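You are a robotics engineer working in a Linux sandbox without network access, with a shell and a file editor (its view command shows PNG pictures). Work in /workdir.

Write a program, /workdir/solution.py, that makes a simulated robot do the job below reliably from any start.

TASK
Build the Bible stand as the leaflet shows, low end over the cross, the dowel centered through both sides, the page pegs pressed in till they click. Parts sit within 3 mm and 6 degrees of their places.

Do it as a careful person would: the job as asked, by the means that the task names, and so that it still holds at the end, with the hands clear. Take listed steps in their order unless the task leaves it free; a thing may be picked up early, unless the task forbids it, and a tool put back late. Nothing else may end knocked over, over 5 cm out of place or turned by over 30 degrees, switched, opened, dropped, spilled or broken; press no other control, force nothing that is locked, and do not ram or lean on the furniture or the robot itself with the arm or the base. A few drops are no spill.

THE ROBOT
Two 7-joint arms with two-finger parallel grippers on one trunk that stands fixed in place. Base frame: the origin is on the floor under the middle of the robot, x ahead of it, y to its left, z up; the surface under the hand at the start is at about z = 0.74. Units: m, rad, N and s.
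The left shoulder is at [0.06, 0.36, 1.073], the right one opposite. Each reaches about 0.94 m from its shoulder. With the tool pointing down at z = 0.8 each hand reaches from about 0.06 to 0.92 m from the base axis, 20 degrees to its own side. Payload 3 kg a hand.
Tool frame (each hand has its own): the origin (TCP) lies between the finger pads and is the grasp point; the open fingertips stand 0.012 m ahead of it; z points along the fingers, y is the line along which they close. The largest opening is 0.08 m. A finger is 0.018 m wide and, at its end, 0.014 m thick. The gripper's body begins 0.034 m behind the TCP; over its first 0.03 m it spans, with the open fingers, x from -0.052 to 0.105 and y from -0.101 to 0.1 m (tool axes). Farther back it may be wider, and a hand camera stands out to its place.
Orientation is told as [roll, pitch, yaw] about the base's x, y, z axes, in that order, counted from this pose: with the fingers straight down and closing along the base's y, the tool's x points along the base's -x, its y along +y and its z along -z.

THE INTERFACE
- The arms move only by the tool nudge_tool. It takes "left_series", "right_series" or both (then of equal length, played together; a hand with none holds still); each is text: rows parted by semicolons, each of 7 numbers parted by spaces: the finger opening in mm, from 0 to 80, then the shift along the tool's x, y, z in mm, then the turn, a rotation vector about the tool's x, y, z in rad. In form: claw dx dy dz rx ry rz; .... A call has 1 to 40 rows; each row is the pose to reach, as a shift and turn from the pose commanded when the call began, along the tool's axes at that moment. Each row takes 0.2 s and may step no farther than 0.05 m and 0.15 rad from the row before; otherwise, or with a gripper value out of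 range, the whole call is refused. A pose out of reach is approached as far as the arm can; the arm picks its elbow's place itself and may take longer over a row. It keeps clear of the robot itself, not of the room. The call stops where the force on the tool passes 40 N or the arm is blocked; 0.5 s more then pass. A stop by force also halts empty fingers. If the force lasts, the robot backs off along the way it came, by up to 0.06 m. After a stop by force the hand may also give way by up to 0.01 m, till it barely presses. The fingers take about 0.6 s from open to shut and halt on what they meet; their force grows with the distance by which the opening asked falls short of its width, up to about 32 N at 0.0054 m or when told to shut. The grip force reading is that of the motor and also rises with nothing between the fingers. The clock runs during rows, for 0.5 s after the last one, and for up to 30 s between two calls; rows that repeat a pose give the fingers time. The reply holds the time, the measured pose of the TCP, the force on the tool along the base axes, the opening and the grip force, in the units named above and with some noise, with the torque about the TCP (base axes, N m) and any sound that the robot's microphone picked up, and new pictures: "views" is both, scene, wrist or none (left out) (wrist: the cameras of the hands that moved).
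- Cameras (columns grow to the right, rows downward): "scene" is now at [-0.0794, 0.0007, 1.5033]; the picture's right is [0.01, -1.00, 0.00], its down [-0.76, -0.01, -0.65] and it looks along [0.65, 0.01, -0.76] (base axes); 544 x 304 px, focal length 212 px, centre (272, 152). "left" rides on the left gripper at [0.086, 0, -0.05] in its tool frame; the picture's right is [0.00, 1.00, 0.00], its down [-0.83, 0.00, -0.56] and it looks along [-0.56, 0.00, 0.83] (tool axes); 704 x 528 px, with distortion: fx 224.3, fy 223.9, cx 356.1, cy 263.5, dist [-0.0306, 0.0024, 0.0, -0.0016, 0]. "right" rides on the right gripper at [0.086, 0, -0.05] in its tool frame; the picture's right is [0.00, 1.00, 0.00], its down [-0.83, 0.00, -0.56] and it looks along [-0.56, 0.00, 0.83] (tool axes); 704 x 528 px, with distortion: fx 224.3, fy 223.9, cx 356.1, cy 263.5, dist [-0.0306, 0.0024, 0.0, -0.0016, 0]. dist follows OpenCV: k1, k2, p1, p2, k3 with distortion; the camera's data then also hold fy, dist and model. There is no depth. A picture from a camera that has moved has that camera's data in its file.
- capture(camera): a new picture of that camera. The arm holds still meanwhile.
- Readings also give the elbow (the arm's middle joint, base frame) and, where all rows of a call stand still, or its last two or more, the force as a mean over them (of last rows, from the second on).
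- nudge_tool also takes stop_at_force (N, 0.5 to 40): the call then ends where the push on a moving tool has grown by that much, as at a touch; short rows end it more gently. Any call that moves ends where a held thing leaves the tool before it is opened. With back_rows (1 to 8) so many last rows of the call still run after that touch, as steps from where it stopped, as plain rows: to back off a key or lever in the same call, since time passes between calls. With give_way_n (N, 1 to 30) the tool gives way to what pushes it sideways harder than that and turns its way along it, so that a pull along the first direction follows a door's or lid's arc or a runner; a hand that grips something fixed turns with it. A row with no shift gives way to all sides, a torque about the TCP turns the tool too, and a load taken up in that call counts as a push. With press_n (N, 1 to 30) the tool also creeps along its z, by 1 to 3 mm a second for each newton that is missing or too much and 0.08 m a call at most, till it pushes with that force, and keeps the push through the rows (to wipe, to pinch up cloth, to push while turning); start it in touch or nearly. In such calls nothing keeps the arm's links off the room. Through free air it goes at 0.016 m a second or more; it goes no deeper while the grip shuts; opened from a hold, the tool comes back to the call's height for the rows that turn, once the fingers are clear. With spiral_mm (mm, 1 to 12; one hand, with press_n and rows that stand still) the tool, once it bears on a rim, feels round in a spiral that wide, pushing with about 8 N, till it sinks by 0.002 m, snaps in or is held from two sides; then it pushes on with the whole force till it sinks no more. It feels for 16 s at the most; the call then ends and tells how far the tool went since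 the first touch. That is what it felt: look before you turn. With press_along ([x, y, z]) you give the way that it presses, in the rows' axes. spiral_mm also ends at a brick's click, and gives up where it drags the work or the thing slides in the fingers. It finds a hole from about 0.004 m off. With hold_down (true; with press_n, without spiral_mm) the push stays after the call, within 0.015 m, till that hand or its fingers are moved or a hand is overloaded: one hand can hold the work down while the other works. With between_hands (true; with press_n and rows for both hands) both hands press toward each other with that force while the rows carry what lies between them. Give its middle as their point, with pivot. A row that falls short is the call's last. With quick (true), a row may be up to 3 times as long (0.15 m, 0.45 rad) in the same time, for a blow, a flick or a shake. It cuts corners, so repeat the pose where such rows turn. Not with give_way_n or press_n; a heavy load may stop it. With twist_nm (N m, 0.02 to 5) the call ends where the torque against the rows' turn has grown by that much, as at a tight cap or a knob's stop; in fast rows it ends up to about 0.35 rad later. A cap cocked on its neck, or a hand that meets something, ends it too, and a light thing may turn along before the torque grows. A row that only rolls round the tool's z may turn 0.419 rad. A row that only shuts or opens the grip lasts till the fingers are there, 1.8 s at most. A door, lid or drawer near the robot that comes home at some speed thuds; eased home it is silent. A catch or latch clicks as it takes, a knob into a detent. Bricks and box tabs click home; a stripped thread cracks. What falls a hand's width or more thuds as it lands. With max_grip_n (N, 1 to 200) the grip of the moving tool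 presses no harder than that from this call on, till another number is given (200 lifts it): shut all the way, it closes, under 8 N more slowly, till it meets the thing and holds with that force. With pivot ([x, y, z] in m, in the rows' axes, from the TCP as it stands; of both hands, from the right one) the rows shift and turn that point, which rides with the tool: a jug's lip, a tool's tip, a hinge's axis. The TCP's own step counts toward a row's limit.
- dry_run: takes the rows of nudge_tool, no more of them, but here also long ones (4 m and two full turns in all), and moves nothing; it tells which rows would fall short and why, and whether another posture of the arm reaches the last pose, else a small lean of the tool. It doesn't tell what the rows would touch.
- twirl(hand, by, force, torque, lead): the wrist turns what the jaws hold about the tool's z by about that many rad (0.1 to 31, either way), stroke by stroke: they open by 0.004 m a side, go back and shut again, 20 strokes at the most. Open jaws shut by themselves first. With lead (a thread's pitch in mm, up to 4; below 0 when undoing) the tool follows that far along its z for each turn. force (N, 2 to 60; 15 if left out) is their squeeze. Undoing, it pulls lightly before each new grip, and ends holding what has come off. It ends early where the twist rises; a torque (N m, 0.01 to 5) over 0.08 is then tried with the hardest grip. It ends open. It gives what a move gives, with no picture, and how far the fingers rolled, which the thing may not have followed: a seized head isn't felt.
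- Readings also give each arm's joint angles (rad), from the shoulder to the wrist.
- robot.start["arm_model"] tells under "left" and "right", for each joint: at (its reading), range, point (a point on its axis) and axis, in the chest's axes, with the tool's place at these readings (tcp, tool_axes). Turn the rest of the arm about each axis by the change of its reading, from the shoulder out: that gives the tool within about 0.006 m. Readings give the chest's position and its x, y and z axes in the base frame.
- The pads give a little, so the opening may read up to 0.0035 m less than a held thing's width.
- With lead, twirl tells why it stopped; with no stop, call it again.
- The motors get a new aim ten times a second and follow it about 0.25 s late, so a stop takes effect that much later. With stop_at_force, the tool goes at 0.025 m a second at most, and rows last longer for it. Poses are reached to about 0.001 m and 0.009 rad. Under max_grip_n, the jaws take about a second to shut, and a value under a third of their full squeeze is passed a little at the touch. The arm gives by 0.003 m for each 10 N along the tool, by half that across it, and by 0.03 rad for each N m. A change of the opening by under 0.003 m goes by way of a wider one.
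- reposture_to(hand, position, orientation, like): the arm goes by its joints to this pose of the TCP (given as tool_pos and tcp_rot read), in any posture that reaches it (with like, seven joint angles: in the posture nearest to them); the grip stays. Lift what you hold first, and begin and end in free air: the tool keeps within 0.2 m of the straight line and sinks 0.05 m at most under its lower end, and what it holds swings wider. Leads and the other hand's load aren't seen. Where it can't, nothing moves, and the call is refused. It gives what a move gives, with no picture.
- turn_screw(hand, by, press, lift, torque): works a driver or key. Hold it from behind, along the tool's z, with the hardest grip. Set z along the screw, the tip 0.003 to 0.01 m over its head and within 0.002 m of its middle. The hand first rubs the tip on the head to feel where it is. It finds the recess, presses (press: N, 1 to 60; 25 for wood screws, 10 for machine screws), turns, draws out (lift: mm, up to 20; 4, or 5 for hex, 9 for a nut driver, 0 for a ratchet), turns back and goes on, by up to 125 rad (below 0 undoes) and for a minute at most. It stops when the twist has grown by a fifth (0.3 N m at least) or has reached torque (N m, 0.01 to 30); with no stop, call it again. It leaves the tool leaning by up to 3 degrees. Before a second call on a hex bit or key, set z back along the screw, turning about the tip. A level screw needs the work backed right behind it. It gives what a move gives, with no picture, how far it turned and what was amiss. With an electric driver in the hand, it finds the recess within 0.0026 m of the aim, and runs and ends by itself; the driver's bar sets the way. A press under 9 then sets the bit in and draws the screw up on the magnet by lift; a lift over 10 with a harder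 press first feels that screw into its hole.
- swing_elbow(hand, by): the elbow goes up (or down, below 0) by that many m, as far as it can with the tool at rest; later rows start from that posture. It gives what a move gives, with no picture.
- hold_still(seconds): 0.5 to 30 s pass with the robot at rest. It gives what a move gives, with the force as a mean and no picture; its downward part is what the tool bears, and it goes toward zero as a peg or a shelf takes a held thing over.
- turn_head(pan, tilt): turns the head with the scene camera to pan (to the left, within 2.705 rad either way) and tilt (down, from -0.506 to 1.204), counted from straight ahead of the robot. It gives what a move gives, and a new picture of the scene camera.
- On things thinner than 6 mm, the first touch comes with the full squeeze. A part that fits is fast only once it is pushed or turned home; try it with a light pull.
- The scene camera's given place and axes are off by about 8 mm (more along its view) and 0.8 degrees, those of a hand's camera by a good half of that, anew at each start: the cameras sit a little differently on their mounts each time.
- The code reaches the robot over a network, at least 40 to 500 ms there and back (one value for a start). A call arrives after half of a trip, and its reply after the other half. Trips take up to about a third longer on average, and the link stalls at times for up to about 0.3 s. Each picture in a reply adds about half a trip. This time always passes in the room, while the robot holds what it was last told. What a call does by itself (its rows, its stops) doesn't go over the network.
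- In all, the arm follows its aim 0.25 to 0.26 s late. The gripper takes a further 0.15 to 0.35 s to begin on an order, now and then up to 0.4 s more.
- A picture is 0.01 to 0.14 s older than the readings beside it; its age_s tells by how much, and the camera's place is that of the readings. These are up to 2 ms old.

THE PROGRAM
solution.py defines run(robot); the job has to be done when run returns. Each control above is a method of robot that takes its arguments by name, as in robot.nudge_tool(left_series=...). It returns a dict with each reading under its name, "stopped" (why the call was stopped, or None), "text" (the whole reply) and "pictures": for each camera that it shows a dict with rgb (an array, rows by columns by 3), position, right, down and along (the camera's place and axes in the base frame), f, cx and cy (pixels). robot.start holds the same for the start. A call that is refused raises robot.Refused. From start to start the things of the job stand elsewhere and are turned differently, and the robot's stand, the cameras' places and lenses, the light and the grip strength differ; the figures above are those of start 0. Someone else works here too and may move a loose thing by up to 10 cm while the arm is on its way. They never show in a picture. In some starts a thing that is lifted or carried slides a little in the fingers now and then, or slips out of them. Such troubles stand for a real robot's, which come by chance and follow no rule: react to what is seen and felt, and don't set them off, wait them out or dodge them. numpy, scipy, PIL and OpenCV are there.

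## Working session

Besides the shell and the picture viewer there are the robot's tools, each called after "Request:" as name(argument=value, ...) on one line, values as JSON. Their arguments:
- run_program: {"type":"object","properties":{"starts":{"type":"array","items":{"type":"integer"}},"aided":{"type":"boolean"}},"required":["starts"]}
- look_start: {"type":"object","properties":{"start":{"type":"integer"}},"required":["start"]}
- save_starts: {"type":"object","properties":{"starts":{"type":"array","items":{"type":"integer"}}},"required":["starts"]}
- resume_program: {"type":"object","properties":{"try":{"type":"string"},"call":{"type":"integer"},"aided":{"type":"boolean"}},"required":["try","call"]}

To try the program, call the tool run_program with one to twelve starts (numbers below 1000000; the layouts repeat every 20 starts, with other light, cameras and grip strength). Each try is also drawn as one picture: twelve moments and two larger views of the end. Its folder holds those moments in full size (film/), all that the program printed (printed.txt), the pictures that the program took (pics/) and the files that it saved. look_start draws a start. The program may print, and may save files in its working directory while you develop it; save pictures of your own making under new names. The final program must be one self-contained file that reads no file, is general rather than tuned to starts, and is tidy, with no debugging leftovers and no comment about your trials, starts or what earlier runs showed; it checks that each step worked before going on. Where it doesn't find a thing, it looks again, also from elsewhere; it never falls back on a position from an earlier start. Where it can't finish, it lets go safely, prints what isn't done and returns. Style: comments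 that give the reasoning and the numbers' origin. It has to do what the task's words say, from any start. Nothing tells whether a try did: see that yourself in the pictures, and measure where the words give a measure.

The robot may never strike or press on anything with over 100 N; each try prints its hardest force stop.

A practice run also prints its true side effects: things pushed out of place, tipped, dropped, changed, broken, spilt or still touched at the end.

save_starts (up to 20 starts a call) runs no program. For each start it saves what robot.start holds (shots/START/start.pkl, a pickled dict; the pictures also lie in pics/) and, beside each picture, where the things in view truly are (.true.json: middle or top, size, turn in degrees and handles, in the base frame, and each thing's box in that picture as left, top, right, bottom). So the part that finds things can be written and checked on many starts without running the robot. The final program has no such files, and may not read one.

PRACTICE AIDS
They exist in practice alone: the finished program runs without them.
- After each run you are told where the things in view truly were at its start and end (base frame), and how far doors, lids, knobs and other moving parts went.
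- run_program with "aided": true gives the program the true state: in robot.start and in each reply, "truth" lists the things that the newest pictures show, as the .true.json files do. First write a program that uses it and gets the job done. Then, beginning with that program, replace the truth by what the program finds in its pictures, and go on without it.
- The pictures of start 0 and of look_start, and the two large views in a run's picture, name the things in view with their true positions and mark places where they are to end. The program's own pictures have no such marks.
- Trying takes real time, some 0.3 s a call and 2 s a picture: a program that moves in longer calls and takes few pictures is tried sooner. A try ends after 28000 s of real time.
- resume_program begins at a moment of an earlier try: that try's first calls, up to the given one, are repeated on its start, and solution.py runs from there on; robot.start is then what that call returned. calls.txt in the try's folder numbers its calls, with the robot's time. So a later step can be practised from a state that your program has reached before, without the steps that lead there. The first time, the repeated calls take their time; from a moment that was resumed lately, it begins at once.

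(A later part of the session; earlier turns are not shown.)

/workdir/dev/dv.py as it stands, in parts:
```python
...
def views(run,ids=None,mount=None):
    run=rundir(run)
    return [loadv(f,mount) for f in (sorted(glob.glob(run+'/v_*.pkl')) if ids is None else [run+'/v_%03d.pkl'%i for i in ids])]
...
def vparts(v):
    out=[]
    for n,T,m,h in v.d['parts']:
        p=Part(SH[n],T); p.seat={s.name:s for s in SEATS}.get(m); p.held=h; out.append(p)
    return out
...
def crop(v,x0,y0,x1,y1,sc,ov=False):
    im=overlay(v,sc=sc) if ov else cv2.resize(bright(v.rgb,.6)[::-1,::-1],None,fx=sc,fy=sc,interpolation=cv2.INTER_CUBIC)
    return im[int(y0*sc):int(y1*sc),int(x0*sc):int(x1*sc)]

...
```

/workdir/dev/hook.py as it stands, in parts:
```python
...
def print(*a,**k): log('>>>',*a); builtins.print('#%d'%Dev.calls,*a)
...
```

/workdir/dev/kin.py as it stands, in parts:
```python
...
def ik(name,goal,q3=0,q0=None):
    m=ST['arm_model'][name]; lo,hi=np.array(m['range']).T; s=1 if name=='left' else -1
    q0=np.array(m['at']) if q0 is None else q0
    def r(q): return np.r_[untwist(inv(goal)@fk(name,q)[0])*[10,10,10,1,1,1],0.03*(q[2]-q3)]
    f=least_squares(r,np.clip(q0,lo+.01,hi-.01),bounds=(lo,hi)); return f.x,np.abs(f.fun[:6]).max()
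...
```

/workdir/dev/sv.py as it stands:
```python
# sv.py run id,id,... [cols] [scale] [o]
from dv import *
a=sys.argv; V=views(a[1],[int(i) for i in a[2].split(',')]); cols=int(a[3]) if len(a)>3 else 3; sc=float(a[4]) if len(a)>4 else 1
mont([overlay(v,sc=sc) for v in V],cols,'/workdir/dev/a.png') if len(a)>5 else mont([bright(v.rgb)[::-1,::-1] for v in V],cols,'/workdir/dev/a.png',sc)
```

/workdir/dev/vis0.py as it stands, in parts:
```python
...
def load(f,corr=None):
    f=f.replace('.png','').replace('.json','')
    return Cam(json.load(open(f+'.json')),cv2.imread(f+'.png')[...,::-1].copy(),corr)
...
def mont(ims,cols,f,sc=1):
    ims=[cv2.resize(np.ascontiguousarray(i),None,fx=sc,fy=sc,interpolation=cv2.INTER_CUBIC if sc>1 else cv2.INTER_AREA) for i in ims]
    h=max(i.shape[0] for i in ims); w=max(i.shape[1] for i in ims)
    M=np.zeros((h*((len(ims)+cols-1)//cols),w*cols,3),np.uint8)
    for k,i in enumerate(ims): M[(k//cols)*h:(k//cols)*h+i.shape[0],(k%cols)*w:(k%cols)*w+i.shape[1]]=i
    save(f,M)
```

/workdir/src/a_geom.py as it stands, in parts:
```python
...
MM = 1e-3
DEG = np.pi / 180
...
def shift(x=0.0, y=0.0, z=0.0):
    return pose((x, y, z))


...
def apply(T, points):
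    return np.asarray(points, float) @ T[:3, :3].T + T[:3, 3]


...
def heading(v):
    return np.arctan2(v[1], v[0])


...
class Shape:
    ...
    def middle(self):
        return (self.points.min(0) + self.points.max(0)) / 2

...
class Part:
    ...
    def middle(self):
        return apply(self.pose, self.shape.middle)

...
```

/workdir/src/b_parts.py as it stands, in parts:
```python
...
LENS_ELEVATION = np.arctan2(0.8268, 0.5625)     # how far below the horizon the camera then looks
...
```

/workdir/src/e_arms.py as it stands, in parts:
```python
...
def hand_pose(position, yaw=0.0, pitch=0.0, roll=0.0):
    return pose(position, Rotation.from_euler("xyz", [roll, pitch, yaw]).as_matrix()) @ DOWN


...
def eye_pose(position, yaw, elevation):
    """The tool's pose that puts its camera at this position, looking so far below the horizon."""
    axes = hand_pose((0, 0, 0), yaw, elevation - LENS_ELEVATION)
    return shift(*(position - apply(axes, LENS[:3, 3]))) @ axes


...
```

View /workdir/dev/b.png

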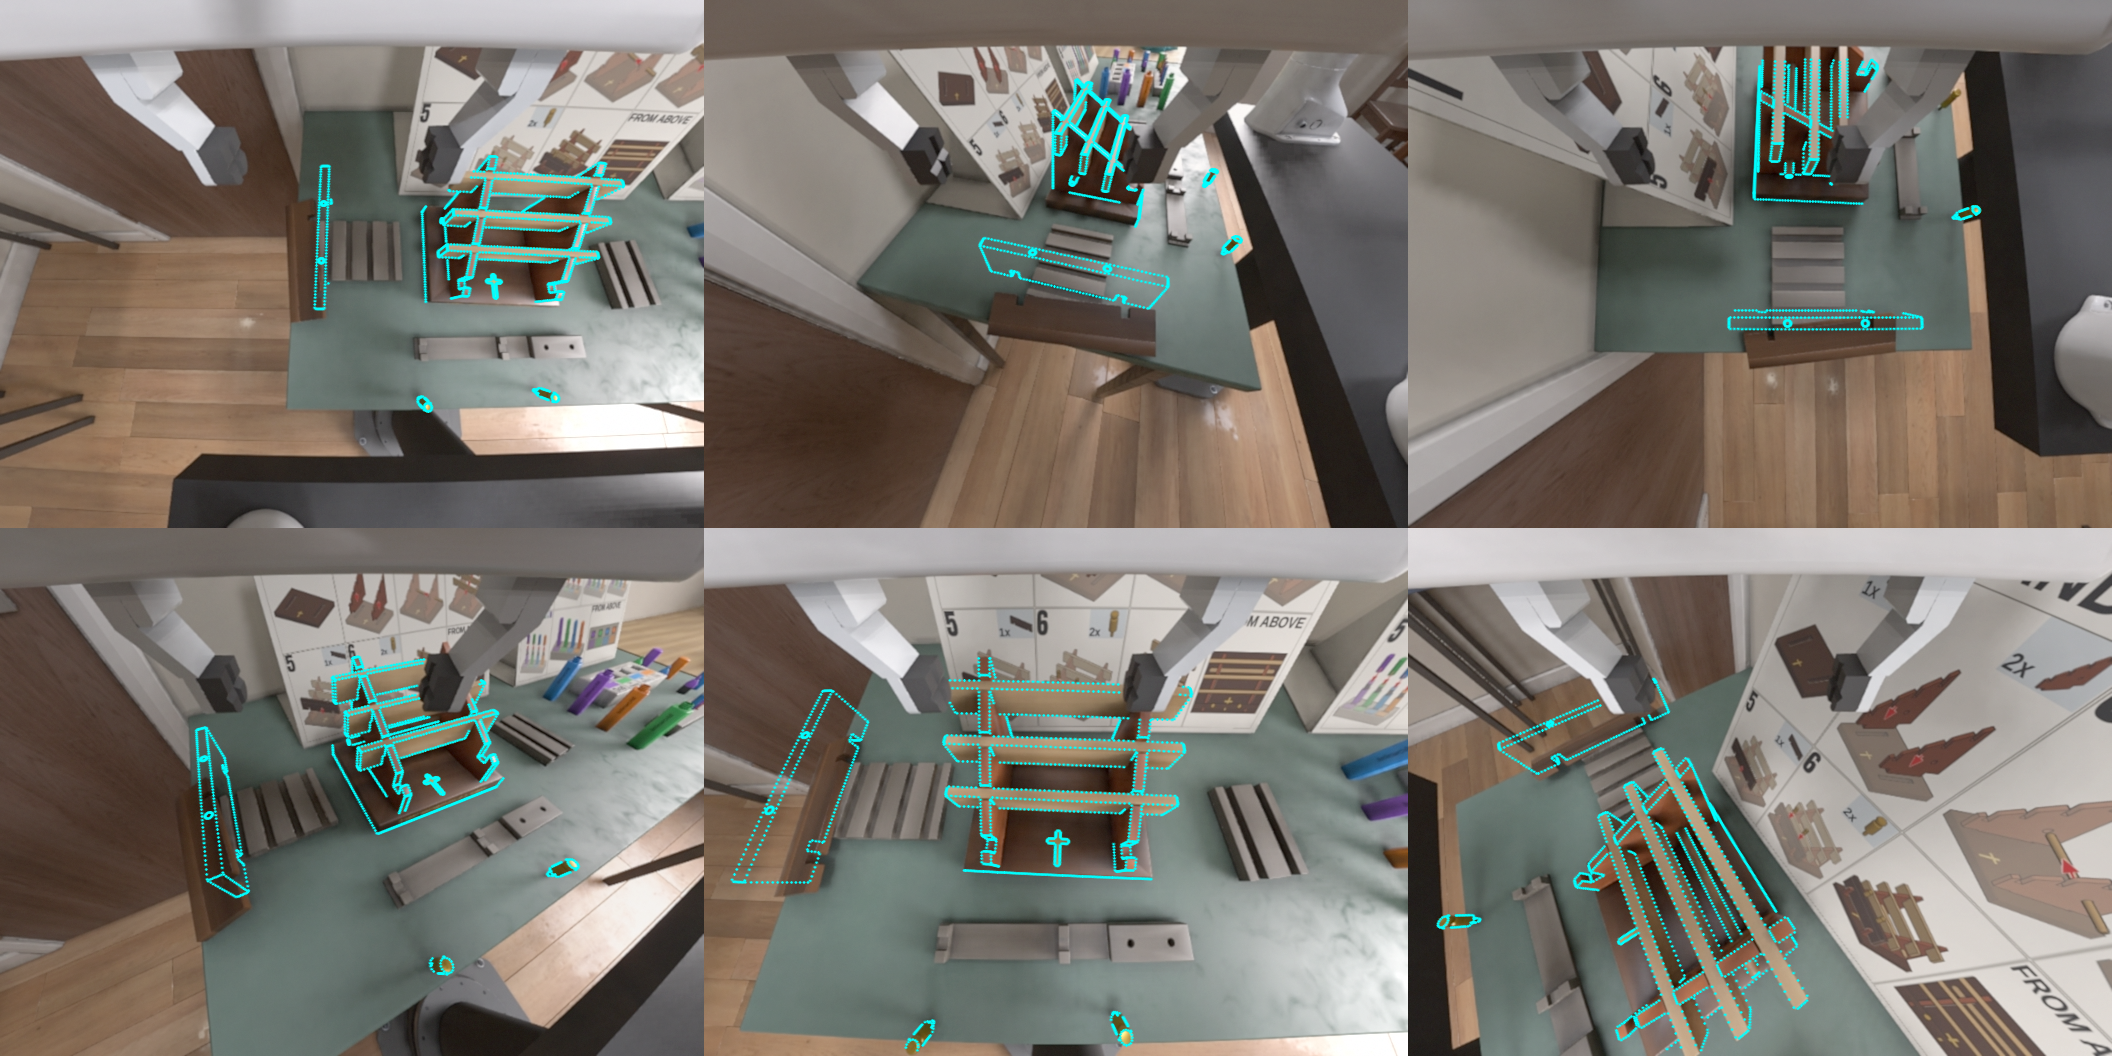

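View /workdir/dev/a.png

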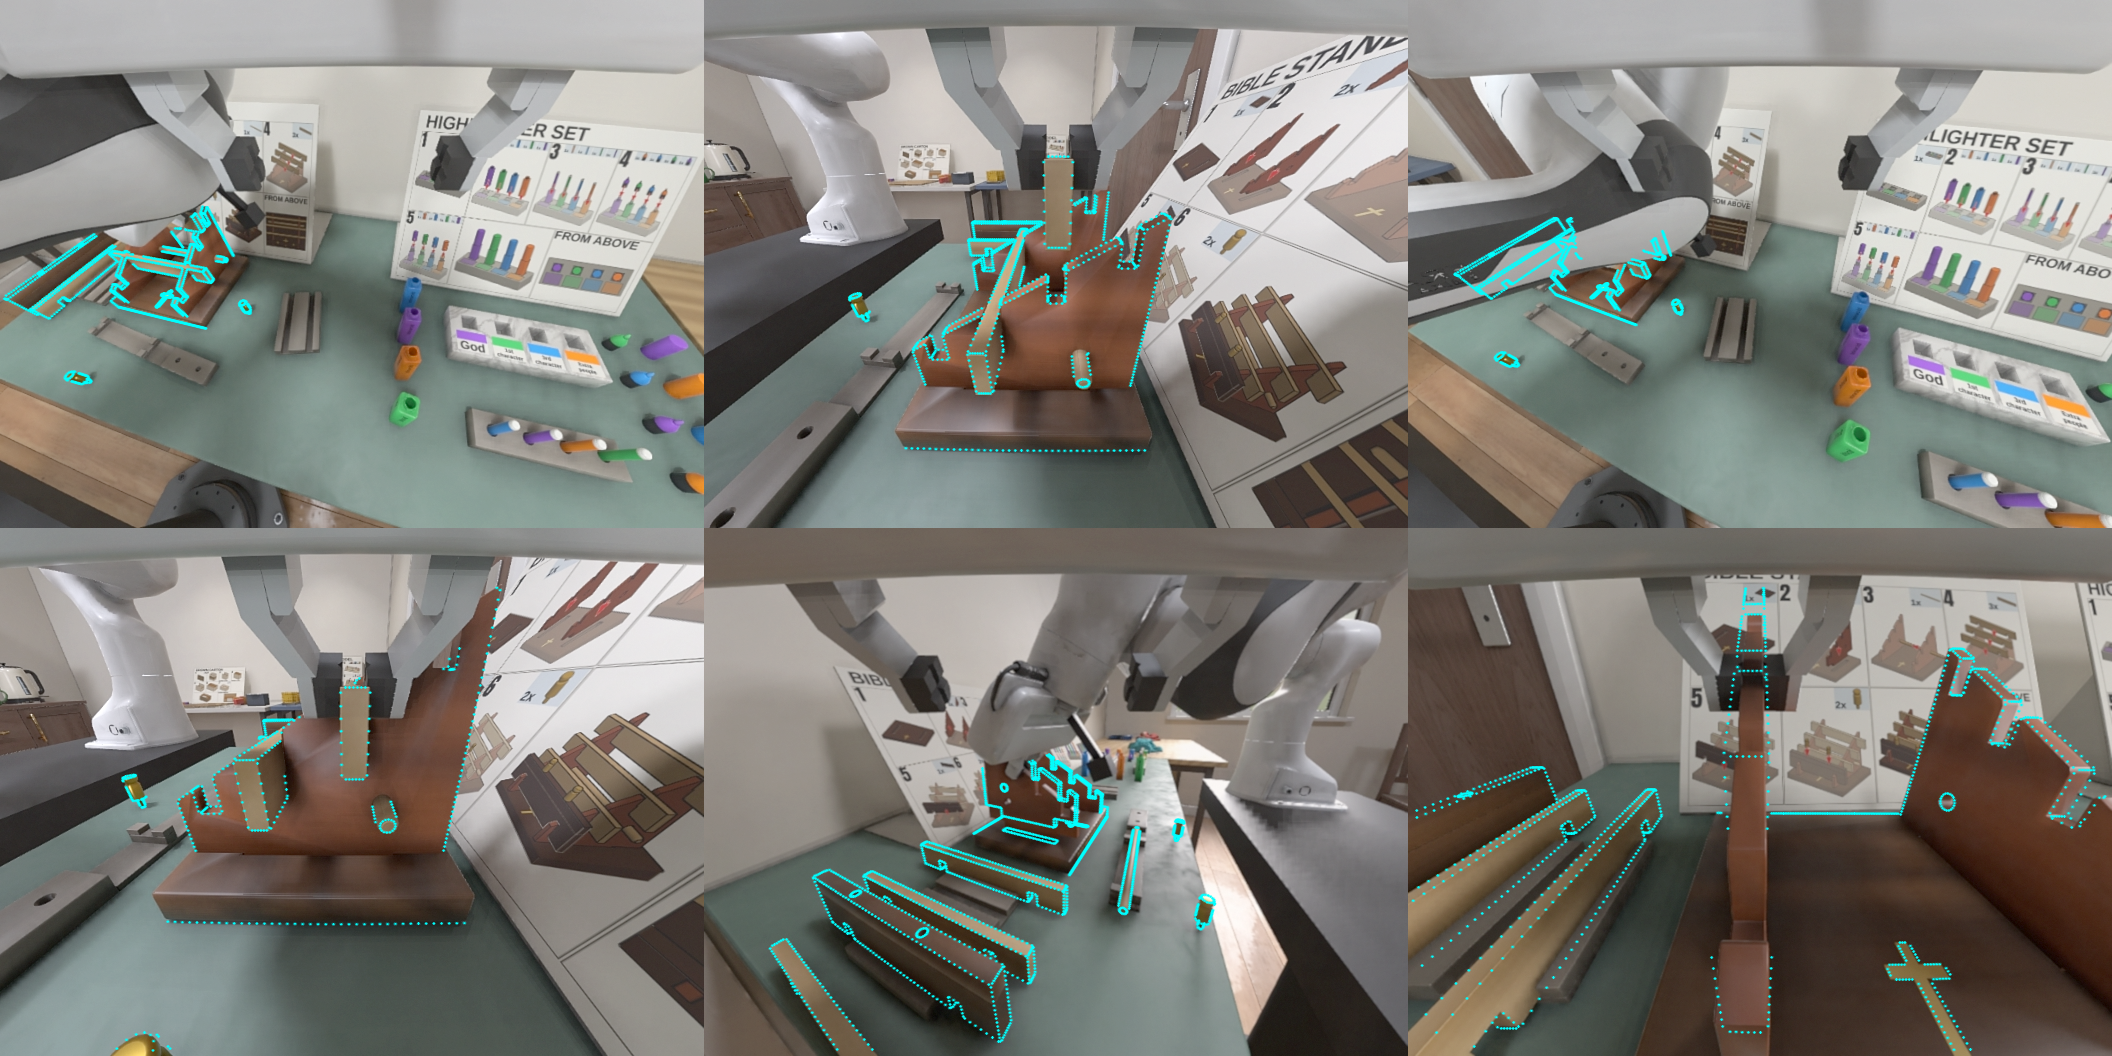

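```bash
cd /workdir/dev; cat > t24.py <<'EOF'
from kin import *
P=[(.47,-.13),(.47,0),(.47,.08),(.55,0),(.64,-.1),(.64,.08)]
for spot in [(-160,320,170),(-130,300,190),(-260,70,160),(-230,70,190),(-150,220,230),(-200,250,190),(-170,250,200),(-150,260,200)]:
  for pitch in (-15,-8,0):
    Q=[]
    for name,s in (('left',1),('right',-1)):
        for px,py in P:
            eye,target=apply(shift(px,py,.762),np.array([spot,(0,0,55)])*[MM,s*MM,MM])
            q,e=ik(name,eye_pose(eye,heading(target-eye),LENS_ELEVATION+pitch*DEG)); Q.append(q)
    Q=np.array(Q); print(spot,pitch,'q4 max %.2f q6 min %.2f |q5| max %.2f |q3| %.2f q7'%(Q[:,3].max(),Q[:,5].min(),abs(Q[:,4]).max(),abs(Q[:,2]).max()),Q[:,6].min().round(2),Q[:,6].max().round(2))
print('work poses')
for name,s in (('left',1),('right',-1)):
  for px,py in P:
    for tag,T in (('side',hand_pose((px+.008,py+.065,.83),0,-31*DEG)),('rail',hand_pose((px+.02,py,.86),-s*90*DEG)),('rail-',hand_pose((px+.02,py,.86),s*90*DEG)),('peg',hand_pose((px-.058,py,.85),-s*20*DEG))):
        q,e=ik(name,T); print(name,px,py,tag,q,'%.3f'%e)
EOF
python3 t24.py; python3 - <<'EOF'
import pickle
for i in range(0,20,2):
    d=pickle.load(open('/workdir/shots/%d/start.pkl'%i,'rb')); print(d['chest position'],d['chest axes'][0],d['left_joint angles'],d['left_tool_pos'])
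EOF
```

```text
(-160, 320, 170) -15 q4 max 3.04 q6 min 0.22 |q5| max 1.09 |q3| 0.78 q7 -1.91 -0.74
(-160, 320, 170) -8 q4 max 3.04 q6 min 0.33 |q5| max 0.88 |q3| 0.74 q7 -1.77 -0.54
(-160, 320, 170) 0 q4 max 3.04 q6 min 0.45 |q5| max 0.63 |q3| 0.75 q7 -1.07 -0.4
(-130, 300, 190) -15 q4 max 3.01 q6 min 0.31 |q5| max 0.47 |q3| 0.00 q7 -1.54 -0.76
(-130, 300, 190) -8 q4 max 3.00 q6 min 0.41 |q5| max 0.25 |q3| 0.00 q7 -1.35 -0.58
(-130, 300, 190) 0 q4 max 2.99 q6 min 0.53 |q5| max 0.00 |q3| 0.00 q7 -1.13 -0.45
(-260, 70, 160) -15 q4 max 3.04 q6 min 0.19 |q5| max 1.38 |q3| 1.34 q7 -0.39 1.26
(-260, 70, 160) -8 q4 max 3.04 q6 min 0.29 |q5| max 0.99 |q3| 1.07 q7 -0.21 1.03
(-260, 70, 160) 0 q4 max 3.04 q6 min 0.41 |q5| max 0.35 |q3| 0.46 q7 0.17 0.82
(-230, 70, 190) -15 q4 max 3.04 q6 min 0.29 |q5| max 0.76 |q3| 0.80 q7 -0.14 1.09
(-230, 70, 190) -8 q4 max 3.03 q6 min 0.41 |q5| max 0.19 |q3| 0.00 q7 0.21 0.9
(-230, 70, 190) 0 q4 max 2.97 q6 min 0.53 |q5| max 0.00 |q3| 0.00 q7 0.17 0.74
(-150, 220, 230) -15 q4 max 3.02 q6 min 0.40 |q5| max 0.35 |q3| 0.00 q7 -1.04 -0.21
(-150, 220, 230) -8 q4 max 2.99 q6 min 0.53 |q5| max 0.17 |q3| 0.00 q7 -0.88 -0.17
(-150, 220, 230) 0 q4 max 2.94 q6 min 0.67 |q5| max 0.00 |q3| 0.00 q7 -0.74 -0.14
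(-200, 250, 190) -15 q4 max 3.04 q6 min 0.24 |q5| max 1.54 |q3| 1.31 q7 -1.7 -0.06
(-200, 250, 190) -8 q4 max 3.04 q6 min 0.38 |q5| max 1.46 |q3| 1.33 q7 -1.64 -0.05
(-200, 250, 190) 0 q4 max 3.04 q6 min 0.53 |q5| max 1.07 |q3| 1.14 q7 -1.05 -0.01
(-170, 250, 200) -15 q4 max 3.04 q6 min 0.29 |q5| max 1.07 |q3| 0.80 q7 -1.58 -0.26
(-170, 250, 200) -8 q4 max 3.04 q6 min 0.43 |q5| max 0.79 |q3| 0.66 q7 -1.36 -0.19
(-170, 250, 200) 0 q4 max 3.04 q6 min 0.57 |q5| max 0.23 |q3| 0.28 q7 -0.8 -0.15
(-150, 260, 200) -15 q4 max 3.04 q6 min 0.31 |q5| max 0.67 |q3| 0.29 q7 -1.43 -0.43
(-150, 260, 200) -8 q4 max 3.04 q6 min 0.43 |q5| max 0.26 |q3| 0.05 q7 -1.11 -0.33
(-150, 260, 200) 0 q4 max 3.01 q6 min 0.56 |q5| max 0.00 |q3| 0.00 q7 -0.9 -0.26
work poses
left 0.47 -0.13 side [ 0.79  0.48  0.    2.14 -1.26  0.39  1.95] 0.000
left 0.47 -0.13 rail [ 0.85  0.58  0.    1.81  0.    0.75 -0.72] 0.000
left 0.47 -0.13 rail- [ 1.44  0.71 -0.66  1.79  0.57  0.84  2.08] 0.001
left 0.47 -0.13 peg [0.95 0.48 0.   2.02 0.   0.64 0.6 ] 0.000
left 0.47 0 side [-0.25  0.47  0.83  2.39 -1.77  0.57  2.08] 0.008
left 0.47 0 rail [ 0.7   0.36  0.    2.18  0.    0.59 -0.87] 0.000
left 0.47 0 rail- [ 1.12  0.4  -0.41  2.18  0.28  0.61  2.08] 0.001
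left 0.47 0 peg [0.8  0.26 0.   2.39 0.   0.49 0.45] 0.000
left 0.47 0.08 side [-0.63  0.47  1.01  2.52 -1.95  0.55  2.08] 0.004
left 0.47 0.08 rail [ 0.58  0.26  0.    2.36  0.    0.53 -0.99] 0.000
left 0.47 0.08 rail- [ 0.78  0.26 -0.19  2.35  0.1   0.53  2.08] 0.001
left 0.47 0.08 peg [0.67 0.15 0.   2.57 0.   0.42 0.32] 0.000
left 0.55 0 side [ 0.47  0.45  0.    2.19 -1.53  0.24  1.94] 0.000
left 0.55 0 rail [ 0.61  0.51  0.    1.93  0.    0.7  -0.96] 0.000
left 0.55 0 rail- [ 0.82  0.52 -0.22  1.93  0.17  0.71  2.08] 0.000
left 0.55 0 peg [0.7  0.39 0.   2.18 0.   0.58 0.35] 0.000
left 0.64 -0.1 side [ 0.57  0.71  0.    1.78 -1.01  0.34  1.49] 0.000
left 0.64 -0.1 rail [ 0.65  0.91  0.    1.23  0.    1.01 -0.92] 0.000
left 0.64 -0.1 rail- [ 0.88  0.94 -0.34  1.22  0.32  1.03  2.08] 0.001
left 0.64 -0.1 peg [0.72 0.72 0.   1.6  0.   0.82 0.37] 0.000
left 0.64 0.08 side [ 0.26  0.55  0.    2.05 -1.45  0.13  1.67] 0.000
left 0.64 0.08 rail [ 0.44  0.61  0.    1.77  0.    0.77 -1.13] 0.000
left 0.64 0.08 rail- [ 0.44  0.61 -0.    1.77  0.    0.77  2.01] 0.000
left 0.64 0.08 peg [0.49 0.45 0.   2.06 0.   0.62 0.14] 0.000
right 0.47 -0.13 side [ 1.45  0.51 -0.91  2.39 -1.37 -0.06  2.08] 0.007
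right 0.47 -0.13 rail [ 0.49  0.2   0.    2.44 -0.    0.5  -1.08] 0.000
right 0.47 -0.13 rail- [ 0.49  0.2  -0.    2.44 -0.    0.5   2.06] 0.000
right 0.47 -0.13 peg [ 0.58  0.09  0.    2.66 -0.    0.39  0.23] 0.000
right 0.47 0 side [ 0.79  0.48  0.    2.14 -1.26  0.39  1.95] 0.000
right 0.47 0 rail [ 0.7   0.36  0.    2.18 -0.    0.59 -0.87] 0.000
right 0.47 0 rail- [ 1.12  0.4  -0.41  2.18  0.28  0.61  2.08] 0.001
right 0.47 0 peg [ 0.8   0.26  0.    2.39 -0.    0.49  0.45] 0.000
right 0.47 0.08 side [ 0.9   0.6   0.    1.93 -1.05  0.48  1.83] 0.000
right 0.47 0.08 rail [ 0.8   0.49  0.    1.97 -0.    0.68 -0.77] 0.000
right 0.47 0.08 rail- [ 1.34  0.57 -0.57  1.95  0.45  0.74  2.08] 0.001
right 0.47 0.08 peg [ 0.9   0.39  0.    2.17 -0.    0.58  0.55] 0.000
right 0.55 0 side [ 0.7   0.59  0.    1.96 -1.15  0.37  1.74] 0.000
right 0.55 0 rail [ 0.61  0.51  0.    1.93 -0.    0.7  -0.96] 0.000
right 0.55 0 rail- [ 0.82  0.52 -0.22  1.93  0.17  0.71  2.08] 0.000
right 0.55 0 peg [ 0.69  0.39  0.    2.18 -0.    0.58  0.35] 0.000
right 0.64 -0.1 side [ 0.46  0.63  0.    1.92 -1.17  0.25  1.56] 0.000
right 0.64 -0.1 rail [ 0.41  0.58  0.    1.81 -0.    0.75 -1.16] 0.000
right 0.64 -0.1 rail- [ 0.41  0.58 -0.    1.81 -0.    0.75  1.98] 0.000
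right 0.64 -0.1 peg [ 0.46  0.43  0.    2.1  -0.    0.61  0.11] 0.000
right 0.64 0.08 side [ 0.73  0.88  0.    1.47 -0.79  0.5   1.38] 0.000
right 0.64 0.08 rail [ 0.63  0.86  0.    1.32 -0.    0.97 -0.94] 0.000
right 0.64 0.08 rail- [ 0.83  0.88 -0.28  1.31  0.26  0.98  2.08] 0.001
right 0.64 0.08 peg [ 0.7   0.68  0.    1.67 -0.    0.8   0.35] 0.000
[0.0001, -0.0001, 1.0728] [1.0, 0.0004, 0.0] [0.204, -0.26, 0.148, 2.396, 0.045, 1.004, 0.325] [0.4863, 0.2002, 1.0555]
[0.0001, 0.0001, 1.073] [1.0, 0.0004, 0.0] [0.183, -0.077, 0.093, 2.119, 0.009, 1.101, 0.272] [0.5654, 0.216, 1.087]
[0.0001, 0.0001, 1.073] [1.0, 0.0004, 0.0] [-0.033, -0.127, 0.016, 2.361, 0.002, 0.908, -0.019] [0.5428, 0.3691, 1.0187]
[-0.0001, -0.0001, 1.0727] [1.0, 0.0004, 0.0] [0.293, -0.182, 0.112, 2.398, 0.024, 0.923, 0.387] [0.4904, 0.1747, 1.0257]
[0.0, -0.0, 1.073] [1.0, 0.0004, 0.0] [0.281, -0.11, 0.084, 2.412, 0.014, 0.838, 0.354] [0.5047, 0.19, 0.9934]
[-0.0, -0.0001, 1.0731] [1.0, 0.0004, 0.0] [0.26, -0.161, 0.094, 2.334, 0.019, 0.969, 0.342] [0.5115, 0.1915, 1.0411]
[-0.0002, -0.0, 1.073] [1.0, 0.0004, 0.0] [-0.01, -0.325, 0.082, 2.419, 0.03, 1.047, 0.052] [0.4977, 0.3267, 1.0709]
[-0.0, 0.0001, 1.0729] [1.0, 0.0004, 0.0] [-0.033, -0.12, 0.009, 2.295, 0.002, 0.967, -0.024] [0.5546, 0.3716, 1.0398]
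[0.0, -0.0001, 1.0729] [1.0, 0.0004, 0.0] [0.028, -0.026, -0.003, 2.149, 0.0, 1.019, 0.026] [0.5919, 0.3467, 1.0529]
[-0.0, -0.0001, 1.0731] [1.0, 0.0004, 0.0] [0.314, 0.07, 0.068, 2.182, -0.005, 0.892, 0.386] [0.5636, 0.1582, 0.9983]
```

```bash
cd /workdir/dev; python3 - <<'EOF'
from dv import *
V=views('/workdir/runs/019_start12',[25,26]); W=views('/workdir/runs/019_start9',[116,117,136,137])
mont([crop(V[0],230,170,450,370,3,False),crop(V[0],230,170,450,370,3,True),crop(V[1],200,40,500,520,1.3,True)]+[crop(v,250,120,450,320,3,True) for v in W],4,'/workdir/dev/a.png')
print([t for t in V[0].truth if 'side' in t['name']])
print([(p.shape.name,p.middle()) for p in vparts(V[0]) if p.held])
EOF
```

```text
Traceback (most recent call last):
  File "<stdin>", line 4, in <module>
AttributeError: 'View' object has no attribute 'truth'
```

View /workdir/dev/a.png

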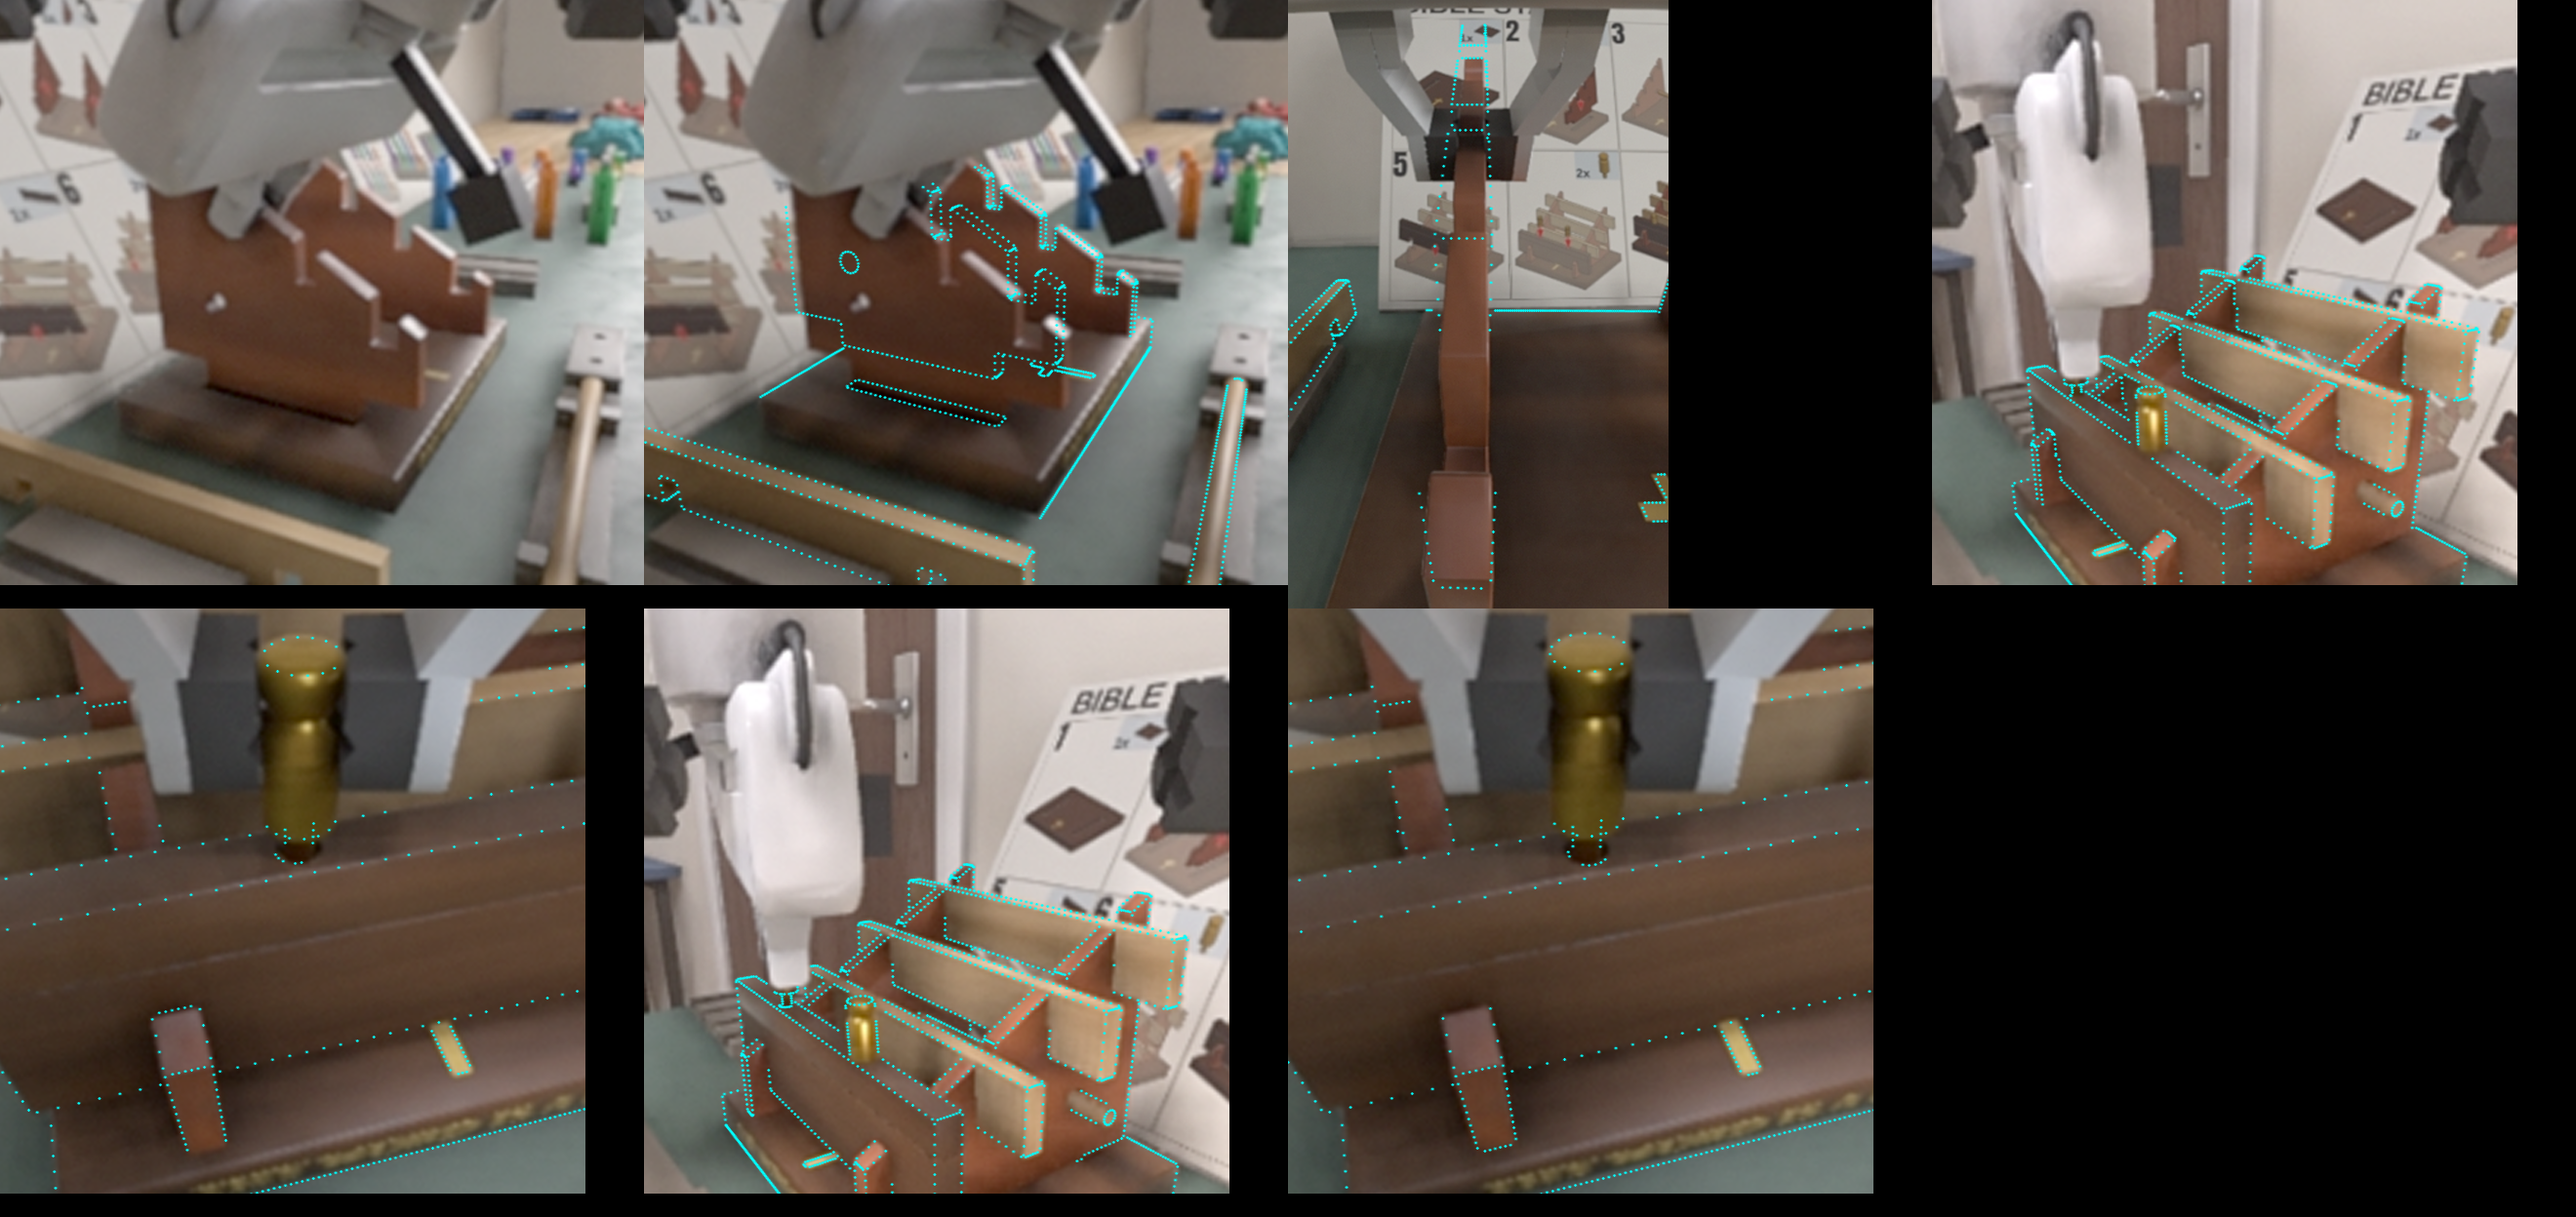

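```bash
cd /workdir; sed -n '/^== dowel/,/>>> At/p' runs/019_start10/log.txt | cut -c1-190 | head -62; python3 dev/sv.py /workdir/runs/019_start10 35,36,37,38,39,40 3 1 o 2>/dev/null || (cd dev; python3 sv.py /workdir/runs/019_start10 35,36,37,38,39,40 3 1 o)
```

```text
== dowel  (call 89, t=163) wall 315 cpu 37
  pick 7.4s right dowel tcp [ 477.99 -116.5   764.85] ypr [86.28  0.13 -1.14] held at [ -7.2   0.  -80. ] cost 0.0 open 22 crowd 0.0
  locate #94 dowel+0 v[31] sup 0.78/0.78 n 136 x [ 0.29 -0.74 -0.05] [ 0.  -0.   0.1] seat [ -1.49 190.15 -23.11] [ 6.38  0.25 10.88]
  locate #96 dowel+0 v[31, 32] sup 0.76/0.76 n 270 x [-0.16  0.18 -0.06] [-0.    0.   -0.02] seat [ -1.46 190.32 -22.92] [ 6.4   0.25 10.88]
    settle #98 calls=2 miss [-0.44 -0.34  0.37] [ 1.04 -2.15  3.43]
    slide #99 right asked [  1.04   0.23 -30.37] went [ -0.4   0.  -31.5] stop False F [ 0.04  0.01 -0.4 ] w 21.7
    settle #100 calls=1 miss [-0.24 -0.13  0.27] [-0.96 -2.16  3.43]
    fingers #101 right 0 w 8.3 F [-0.02 -0.06 -0.15]
    slide #102 right asked [ 0.  0. 30.] went [-0.5 -0.3 30.6] stop False F [ 0.14  0.46 -0.07] w 8.3
    carried #104 right at 0.88
  locate #109 plinth+2 v[33, 34, 35] sup 0.58/0.58 n 1664 x [0.42 0.58 0.  ] [ 0.  -0.   0.1] at [632.97  -6.44 762.  ] [ 0.   -0.    2.83]
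  locate #109 dowel+0 v[33, 34, 35] sup 0.75/0.76/0.76 n 240 x [-1.13 -0.2   1.07] [ 0.03 -1.77 -0.06] seat [  -1.68    0.88 -173.86] [-0.21 -1.51 -0.22]
    settle #112 calls=3 miss [-0.3  -0.07  0.14] [1.8  3.51 2.31]
    slide #113 right asked [-0.51 10.04  0.  ] went [0.2 7.7 0. ] stop False F [ 0.35 -1.75  0.5 ] w 8.3
  locate #118 plinth+2 v[36, 37, 38] sup 0.46/0.46 n 1672 x [0.99 2.21 0.  ] [ 0.   -0.    0.64] at [633.85  -4.18 762.  ] [ 0.   -0.    3.47]
  locate #118 dowel+0 v[36, 37, 38] sup 0.73/0.76/0.73 n 215 x [ 0.18 -0.04  0.07] [ 0.01 -0.99 -0.23] seat [  -2.41    3.51 -157.3 ] [ 0.86 -0.58 -0.13]
    settle #121 calls=3 miss [-0.37 -0.16 -0.27] [ 1.84 -3.92  1.43]
      #122 t=223.8 nud stopped in row 8 (right hand): touch
    slide #122 right asked [-0.67 10.12  0.  ] went [ 0.5  7.2 -0.4] stop True F [ 0.5 -0.8  0.2] w 8.3
  locate #127 plinth+2 v[39, 40, 41] sup 0.54/0.54 n 1667 x [-0.41  1.93  0.  ] [0.   0.   0.57] at [633.33  -2.28 762.  ] [ 0.   -0.    4.04]
  locate #127 dowel+0 v[39, 40, 41] sup 0.72/0.72/0.72 n 208 x [-0.12 -0.02  0.33] [-0.   -0.55  0.1 ] seat [   0.41    0.62 -157.2 ] [ 0.71 -0.66 -0.12]
    settle #130 calls=3 miss [ 0.33 -0.38  0.34] [ 1.76 -4.58  1.85]
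    slide #131 right asked [-0.78 10.37  0.  ] went [-1.2  8.   0.2] stop False F [ 0.55 -1.93  0.36] w 8.2
  locate #136 plinth+2 v[42, 43, 44] sup 0.50/0.50 n 1670 x [0.03 2.27 0.  ] [ 0.   -0.    0.48] at [633.2   -0.01 762.  ] [ 0.   -0.    4.51]
  locate #136 dowel+0 v[42, 43, 44] sup 0.72/0.72/0.71 n 213 x [-0.4  -0.02  0.32] [ 0.   -0.02 -0.01] seat [  -0.27    2.99 -156.75] [ 0.75 -0.14 -0.11]
    settle #141 calls=5 miss [ 0.47 -0.25 -0.32] [ 3.73 -3.63  3.19]
    slide #142 right asked [-0.89 10.25  0.  ] went [-1.   8.5  0.1] stop False F [ 0.45 -1.36  0.44] w 8.2
  locate #147 plinth+2 v[45, 46, 47] sup 0.53/0.53 n 1667 x [0.41 2.29 0.  ] [0.   0.   0.55] at [633.43   2.31 762.  ] [ 0.   -0.    5.06]
  locate #147 dowel+0 v[45, 46, 47] sup 0.73/0.73/0.73 n 208 x [ 0.13 -0.06  0.18] [ 0.01 -0.4  -0.04] seat [  -0.26    1.   -156.58] [ 0.84 -0.45 -0.24]
    settle #149 calls=2 miss [ 0.14 -0.23  0.44] [ 1.77 -1.24  3.14]
    slide #150 right asked [-0.99 10.2   0.  ] went [-0.2  9.   0. ] stop False F [ 0.7  -1.9  -0.52] w 8.2
  locate #155 plinth+2 v[48, 49, 50] sup 0.52/0.52 n 1668 x [-0.31  3.25  0.  ] [0.   0.   0.64] at [632.83   5.52 762.  ] [ 0.  -0.   5.7]
  locate #155 dowel+0 v[48, 49, 50] sup 0.71/0.71/0.71 n 206 x [-0.37  0.22 -0.17] [-0.03 -0.14 -0.08] seat [   0.2     1.07 -156.6 ] [ 0.77 -0.06 -0.08]
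    settle #157 calls=2 miss [0.25 0.35 0.51] [ 1.12 -3.24  3.8 ]
    slide #158 right asked [-1.04  9.62  0.  ] went [-0.9  7.8 -0.2] stop False F [ 0.68 -1.62  0.17] w 8.2
  locate #163 plinth+2 v[51, 52, 53] sup 0.54/0.54 n 1654 x [0.08 2.11 0.  ] [0.   0.   0.68] at [632.71   7.62 762.  ] [ 0.   -0.    6.38]
  locate #163 dowel+0 v[51, 52, 53] sup 0.76/0.77/0.73 n 213 x [ 0.41 -0.25  0.21] [0.03 1.86 0.15] seat [   1.44    1.34 -157.17] [ 1.05  1.82 -0.08]
    settle #169 calls=6 miss [ 0.67 -0.94  0.32] [-2.63  0.92 -1.49]
    slide #170 right asked [-1.31 10.94  0.  ] went [-0.9  8.3  0.1] stop False F [ 0.43 -1.14  0.02] w 8.2
  locate #175 plinth+2 v[54, 55, 56] sup 0.51/0.51 n 1656 x [-0.24  2.07  0.  ] [-0.   -0.    0.24] at [632.24   9.65 762.  ] [ 0.   -0.    6.62]
  locate #175 dowel+0 v[54, 55, 56] sup 0.82/0.82/0.79 n 220 x [ 0.19  0.17 -0.03] [-0.03  0.39 -0.06] seat [   0.17   -0.55 -157.02] [-0.04  0.46  0.18]
    settle #179 calls=4 miss [ 0.33 -0.69 -0.64] [-3.14 -0.76  1.  ]
    slide #180 right asked [-1.3  10.65  0.  ] went [-0.9 10.3  0.5] stop False F [-0.33 -0.03 -0.02] w 8.2
  locate #185 plinth+2 v[57, 58, 59] sup 0.54/0.54 n 1545 x [ 0.18 -0.51  0.  ] [-0.   -0.   -0.17] at [632.47   9.16 762.  ] [ 0.   -0.    6.45]
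  locate #185 dowel+0 v[57, 58, 59] sup 0.81/0.81/0.69 n 209 x [ 0.03  0.15 -0.4 ] [-0.02 -0.    0.03] seat [  -0.05   -0.5  -151.75] [-0.09 -0.08  0.2 ]
    slide #186 right asked [-7.12 59.58  0.  ] went [-6.9 59.3  0. ] stop False F [ 0.28  0.13 -0.1 ] w 8.2
  locate #191 plinth+2 v[60, 61, 62] sup 0.57/0.57 n 1505 x [-0.01 -0.15  0.  ] [ 0.   -0.    0.15] at [632.48   9.02 762.  ] [ 0.  -0.   6.6]
  locate #191 dowel+0 v[60, 61, 62] sup 0.75/0.75/0.76 n 201 x [ 0.    0.02 -0.21] [-0.    0.1   0.07] seat [ -0.1   -0.69 -91.91] [0.15 0.05 0.2 ]
    slide #192 right asked [-5.54 45.58  0.  ] went [-6.4 45.9 -0.1] stop False F [-0.05 -0.41 -0.42] w 8.2
>>> At the dowel: the dowel does not go into its hole.
== dowel  (call 226, t=379) wall 679 cpu 84
  locate #231 plinth+2 v[77, 78, 79] sup 0.64/0.64 n 2277 x [-0.36 -0.64  0.  ] [-0.    0.    0.03] at [632.59   9.59 762.  ] [-0.  0.  7.]
  locate #231 dowel+0 v[77, 78, 79] sup 0.74/0.74 n 244 x [ 0.06  0.4  -0.53] [ 0.02  0.08 -0.  ] seat [  2.32  -0.17 -46.21] [-179.31    7.15   11.8 ]
    settle #235 calls=2 miss [ 0.29  0.36 -0.11] [-1.39  1.76  2.1 ]
    slide #236 right asked [  6.37  -3.28 -29.  ] went [  6.7  -2.1 -28. ] stop False F [ 0.35 -0.09  0.11] w 21.7
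    settle #237 calls=1 miss [ 0.33  0.08 -0.1 ] [-1.39  1.76  2.1 ]
    fingers #238 right 0 w 8.5 F [-0.32 -0.08 -0.26]
  locate #243 plinth+2 v[80, 81, 82] sup 0.58/0.59 n 1077 x [ 0.23 -0.28  0.  ] [ 0.   -0.   -0.12] at [632.85   9.34 762.  ] [-0.    0.    6.89]
  locate #243 dowel+0 v[80, 81, 82] sup 0.77/0.77/0.77 n 125 x [ 0.92  0.37 -0.03] [-0.03  0.1   0.16] seat [  2.26   0.08 -46.81] [-0.56  7.33 -0.  ]
    settle #248 calls=5 miss [-0.17  0.22  0.67] [-3.89  2.66 -2.59]
    slide #249 right asked [-1.21  9.68  0.  ] went [-2.   9.3 -0.3] stop False F [-0.58 -0.09 -0.31] w 8.5
  locate #254 plinth+2 v[83, 84, 85] sup 0.57/0.57 n 1193 x [-0.06  1.96  0.  ] [-0.    0.    0.18] at [632.55  11.28 762.  ] [-0.    0.    7.06]
```

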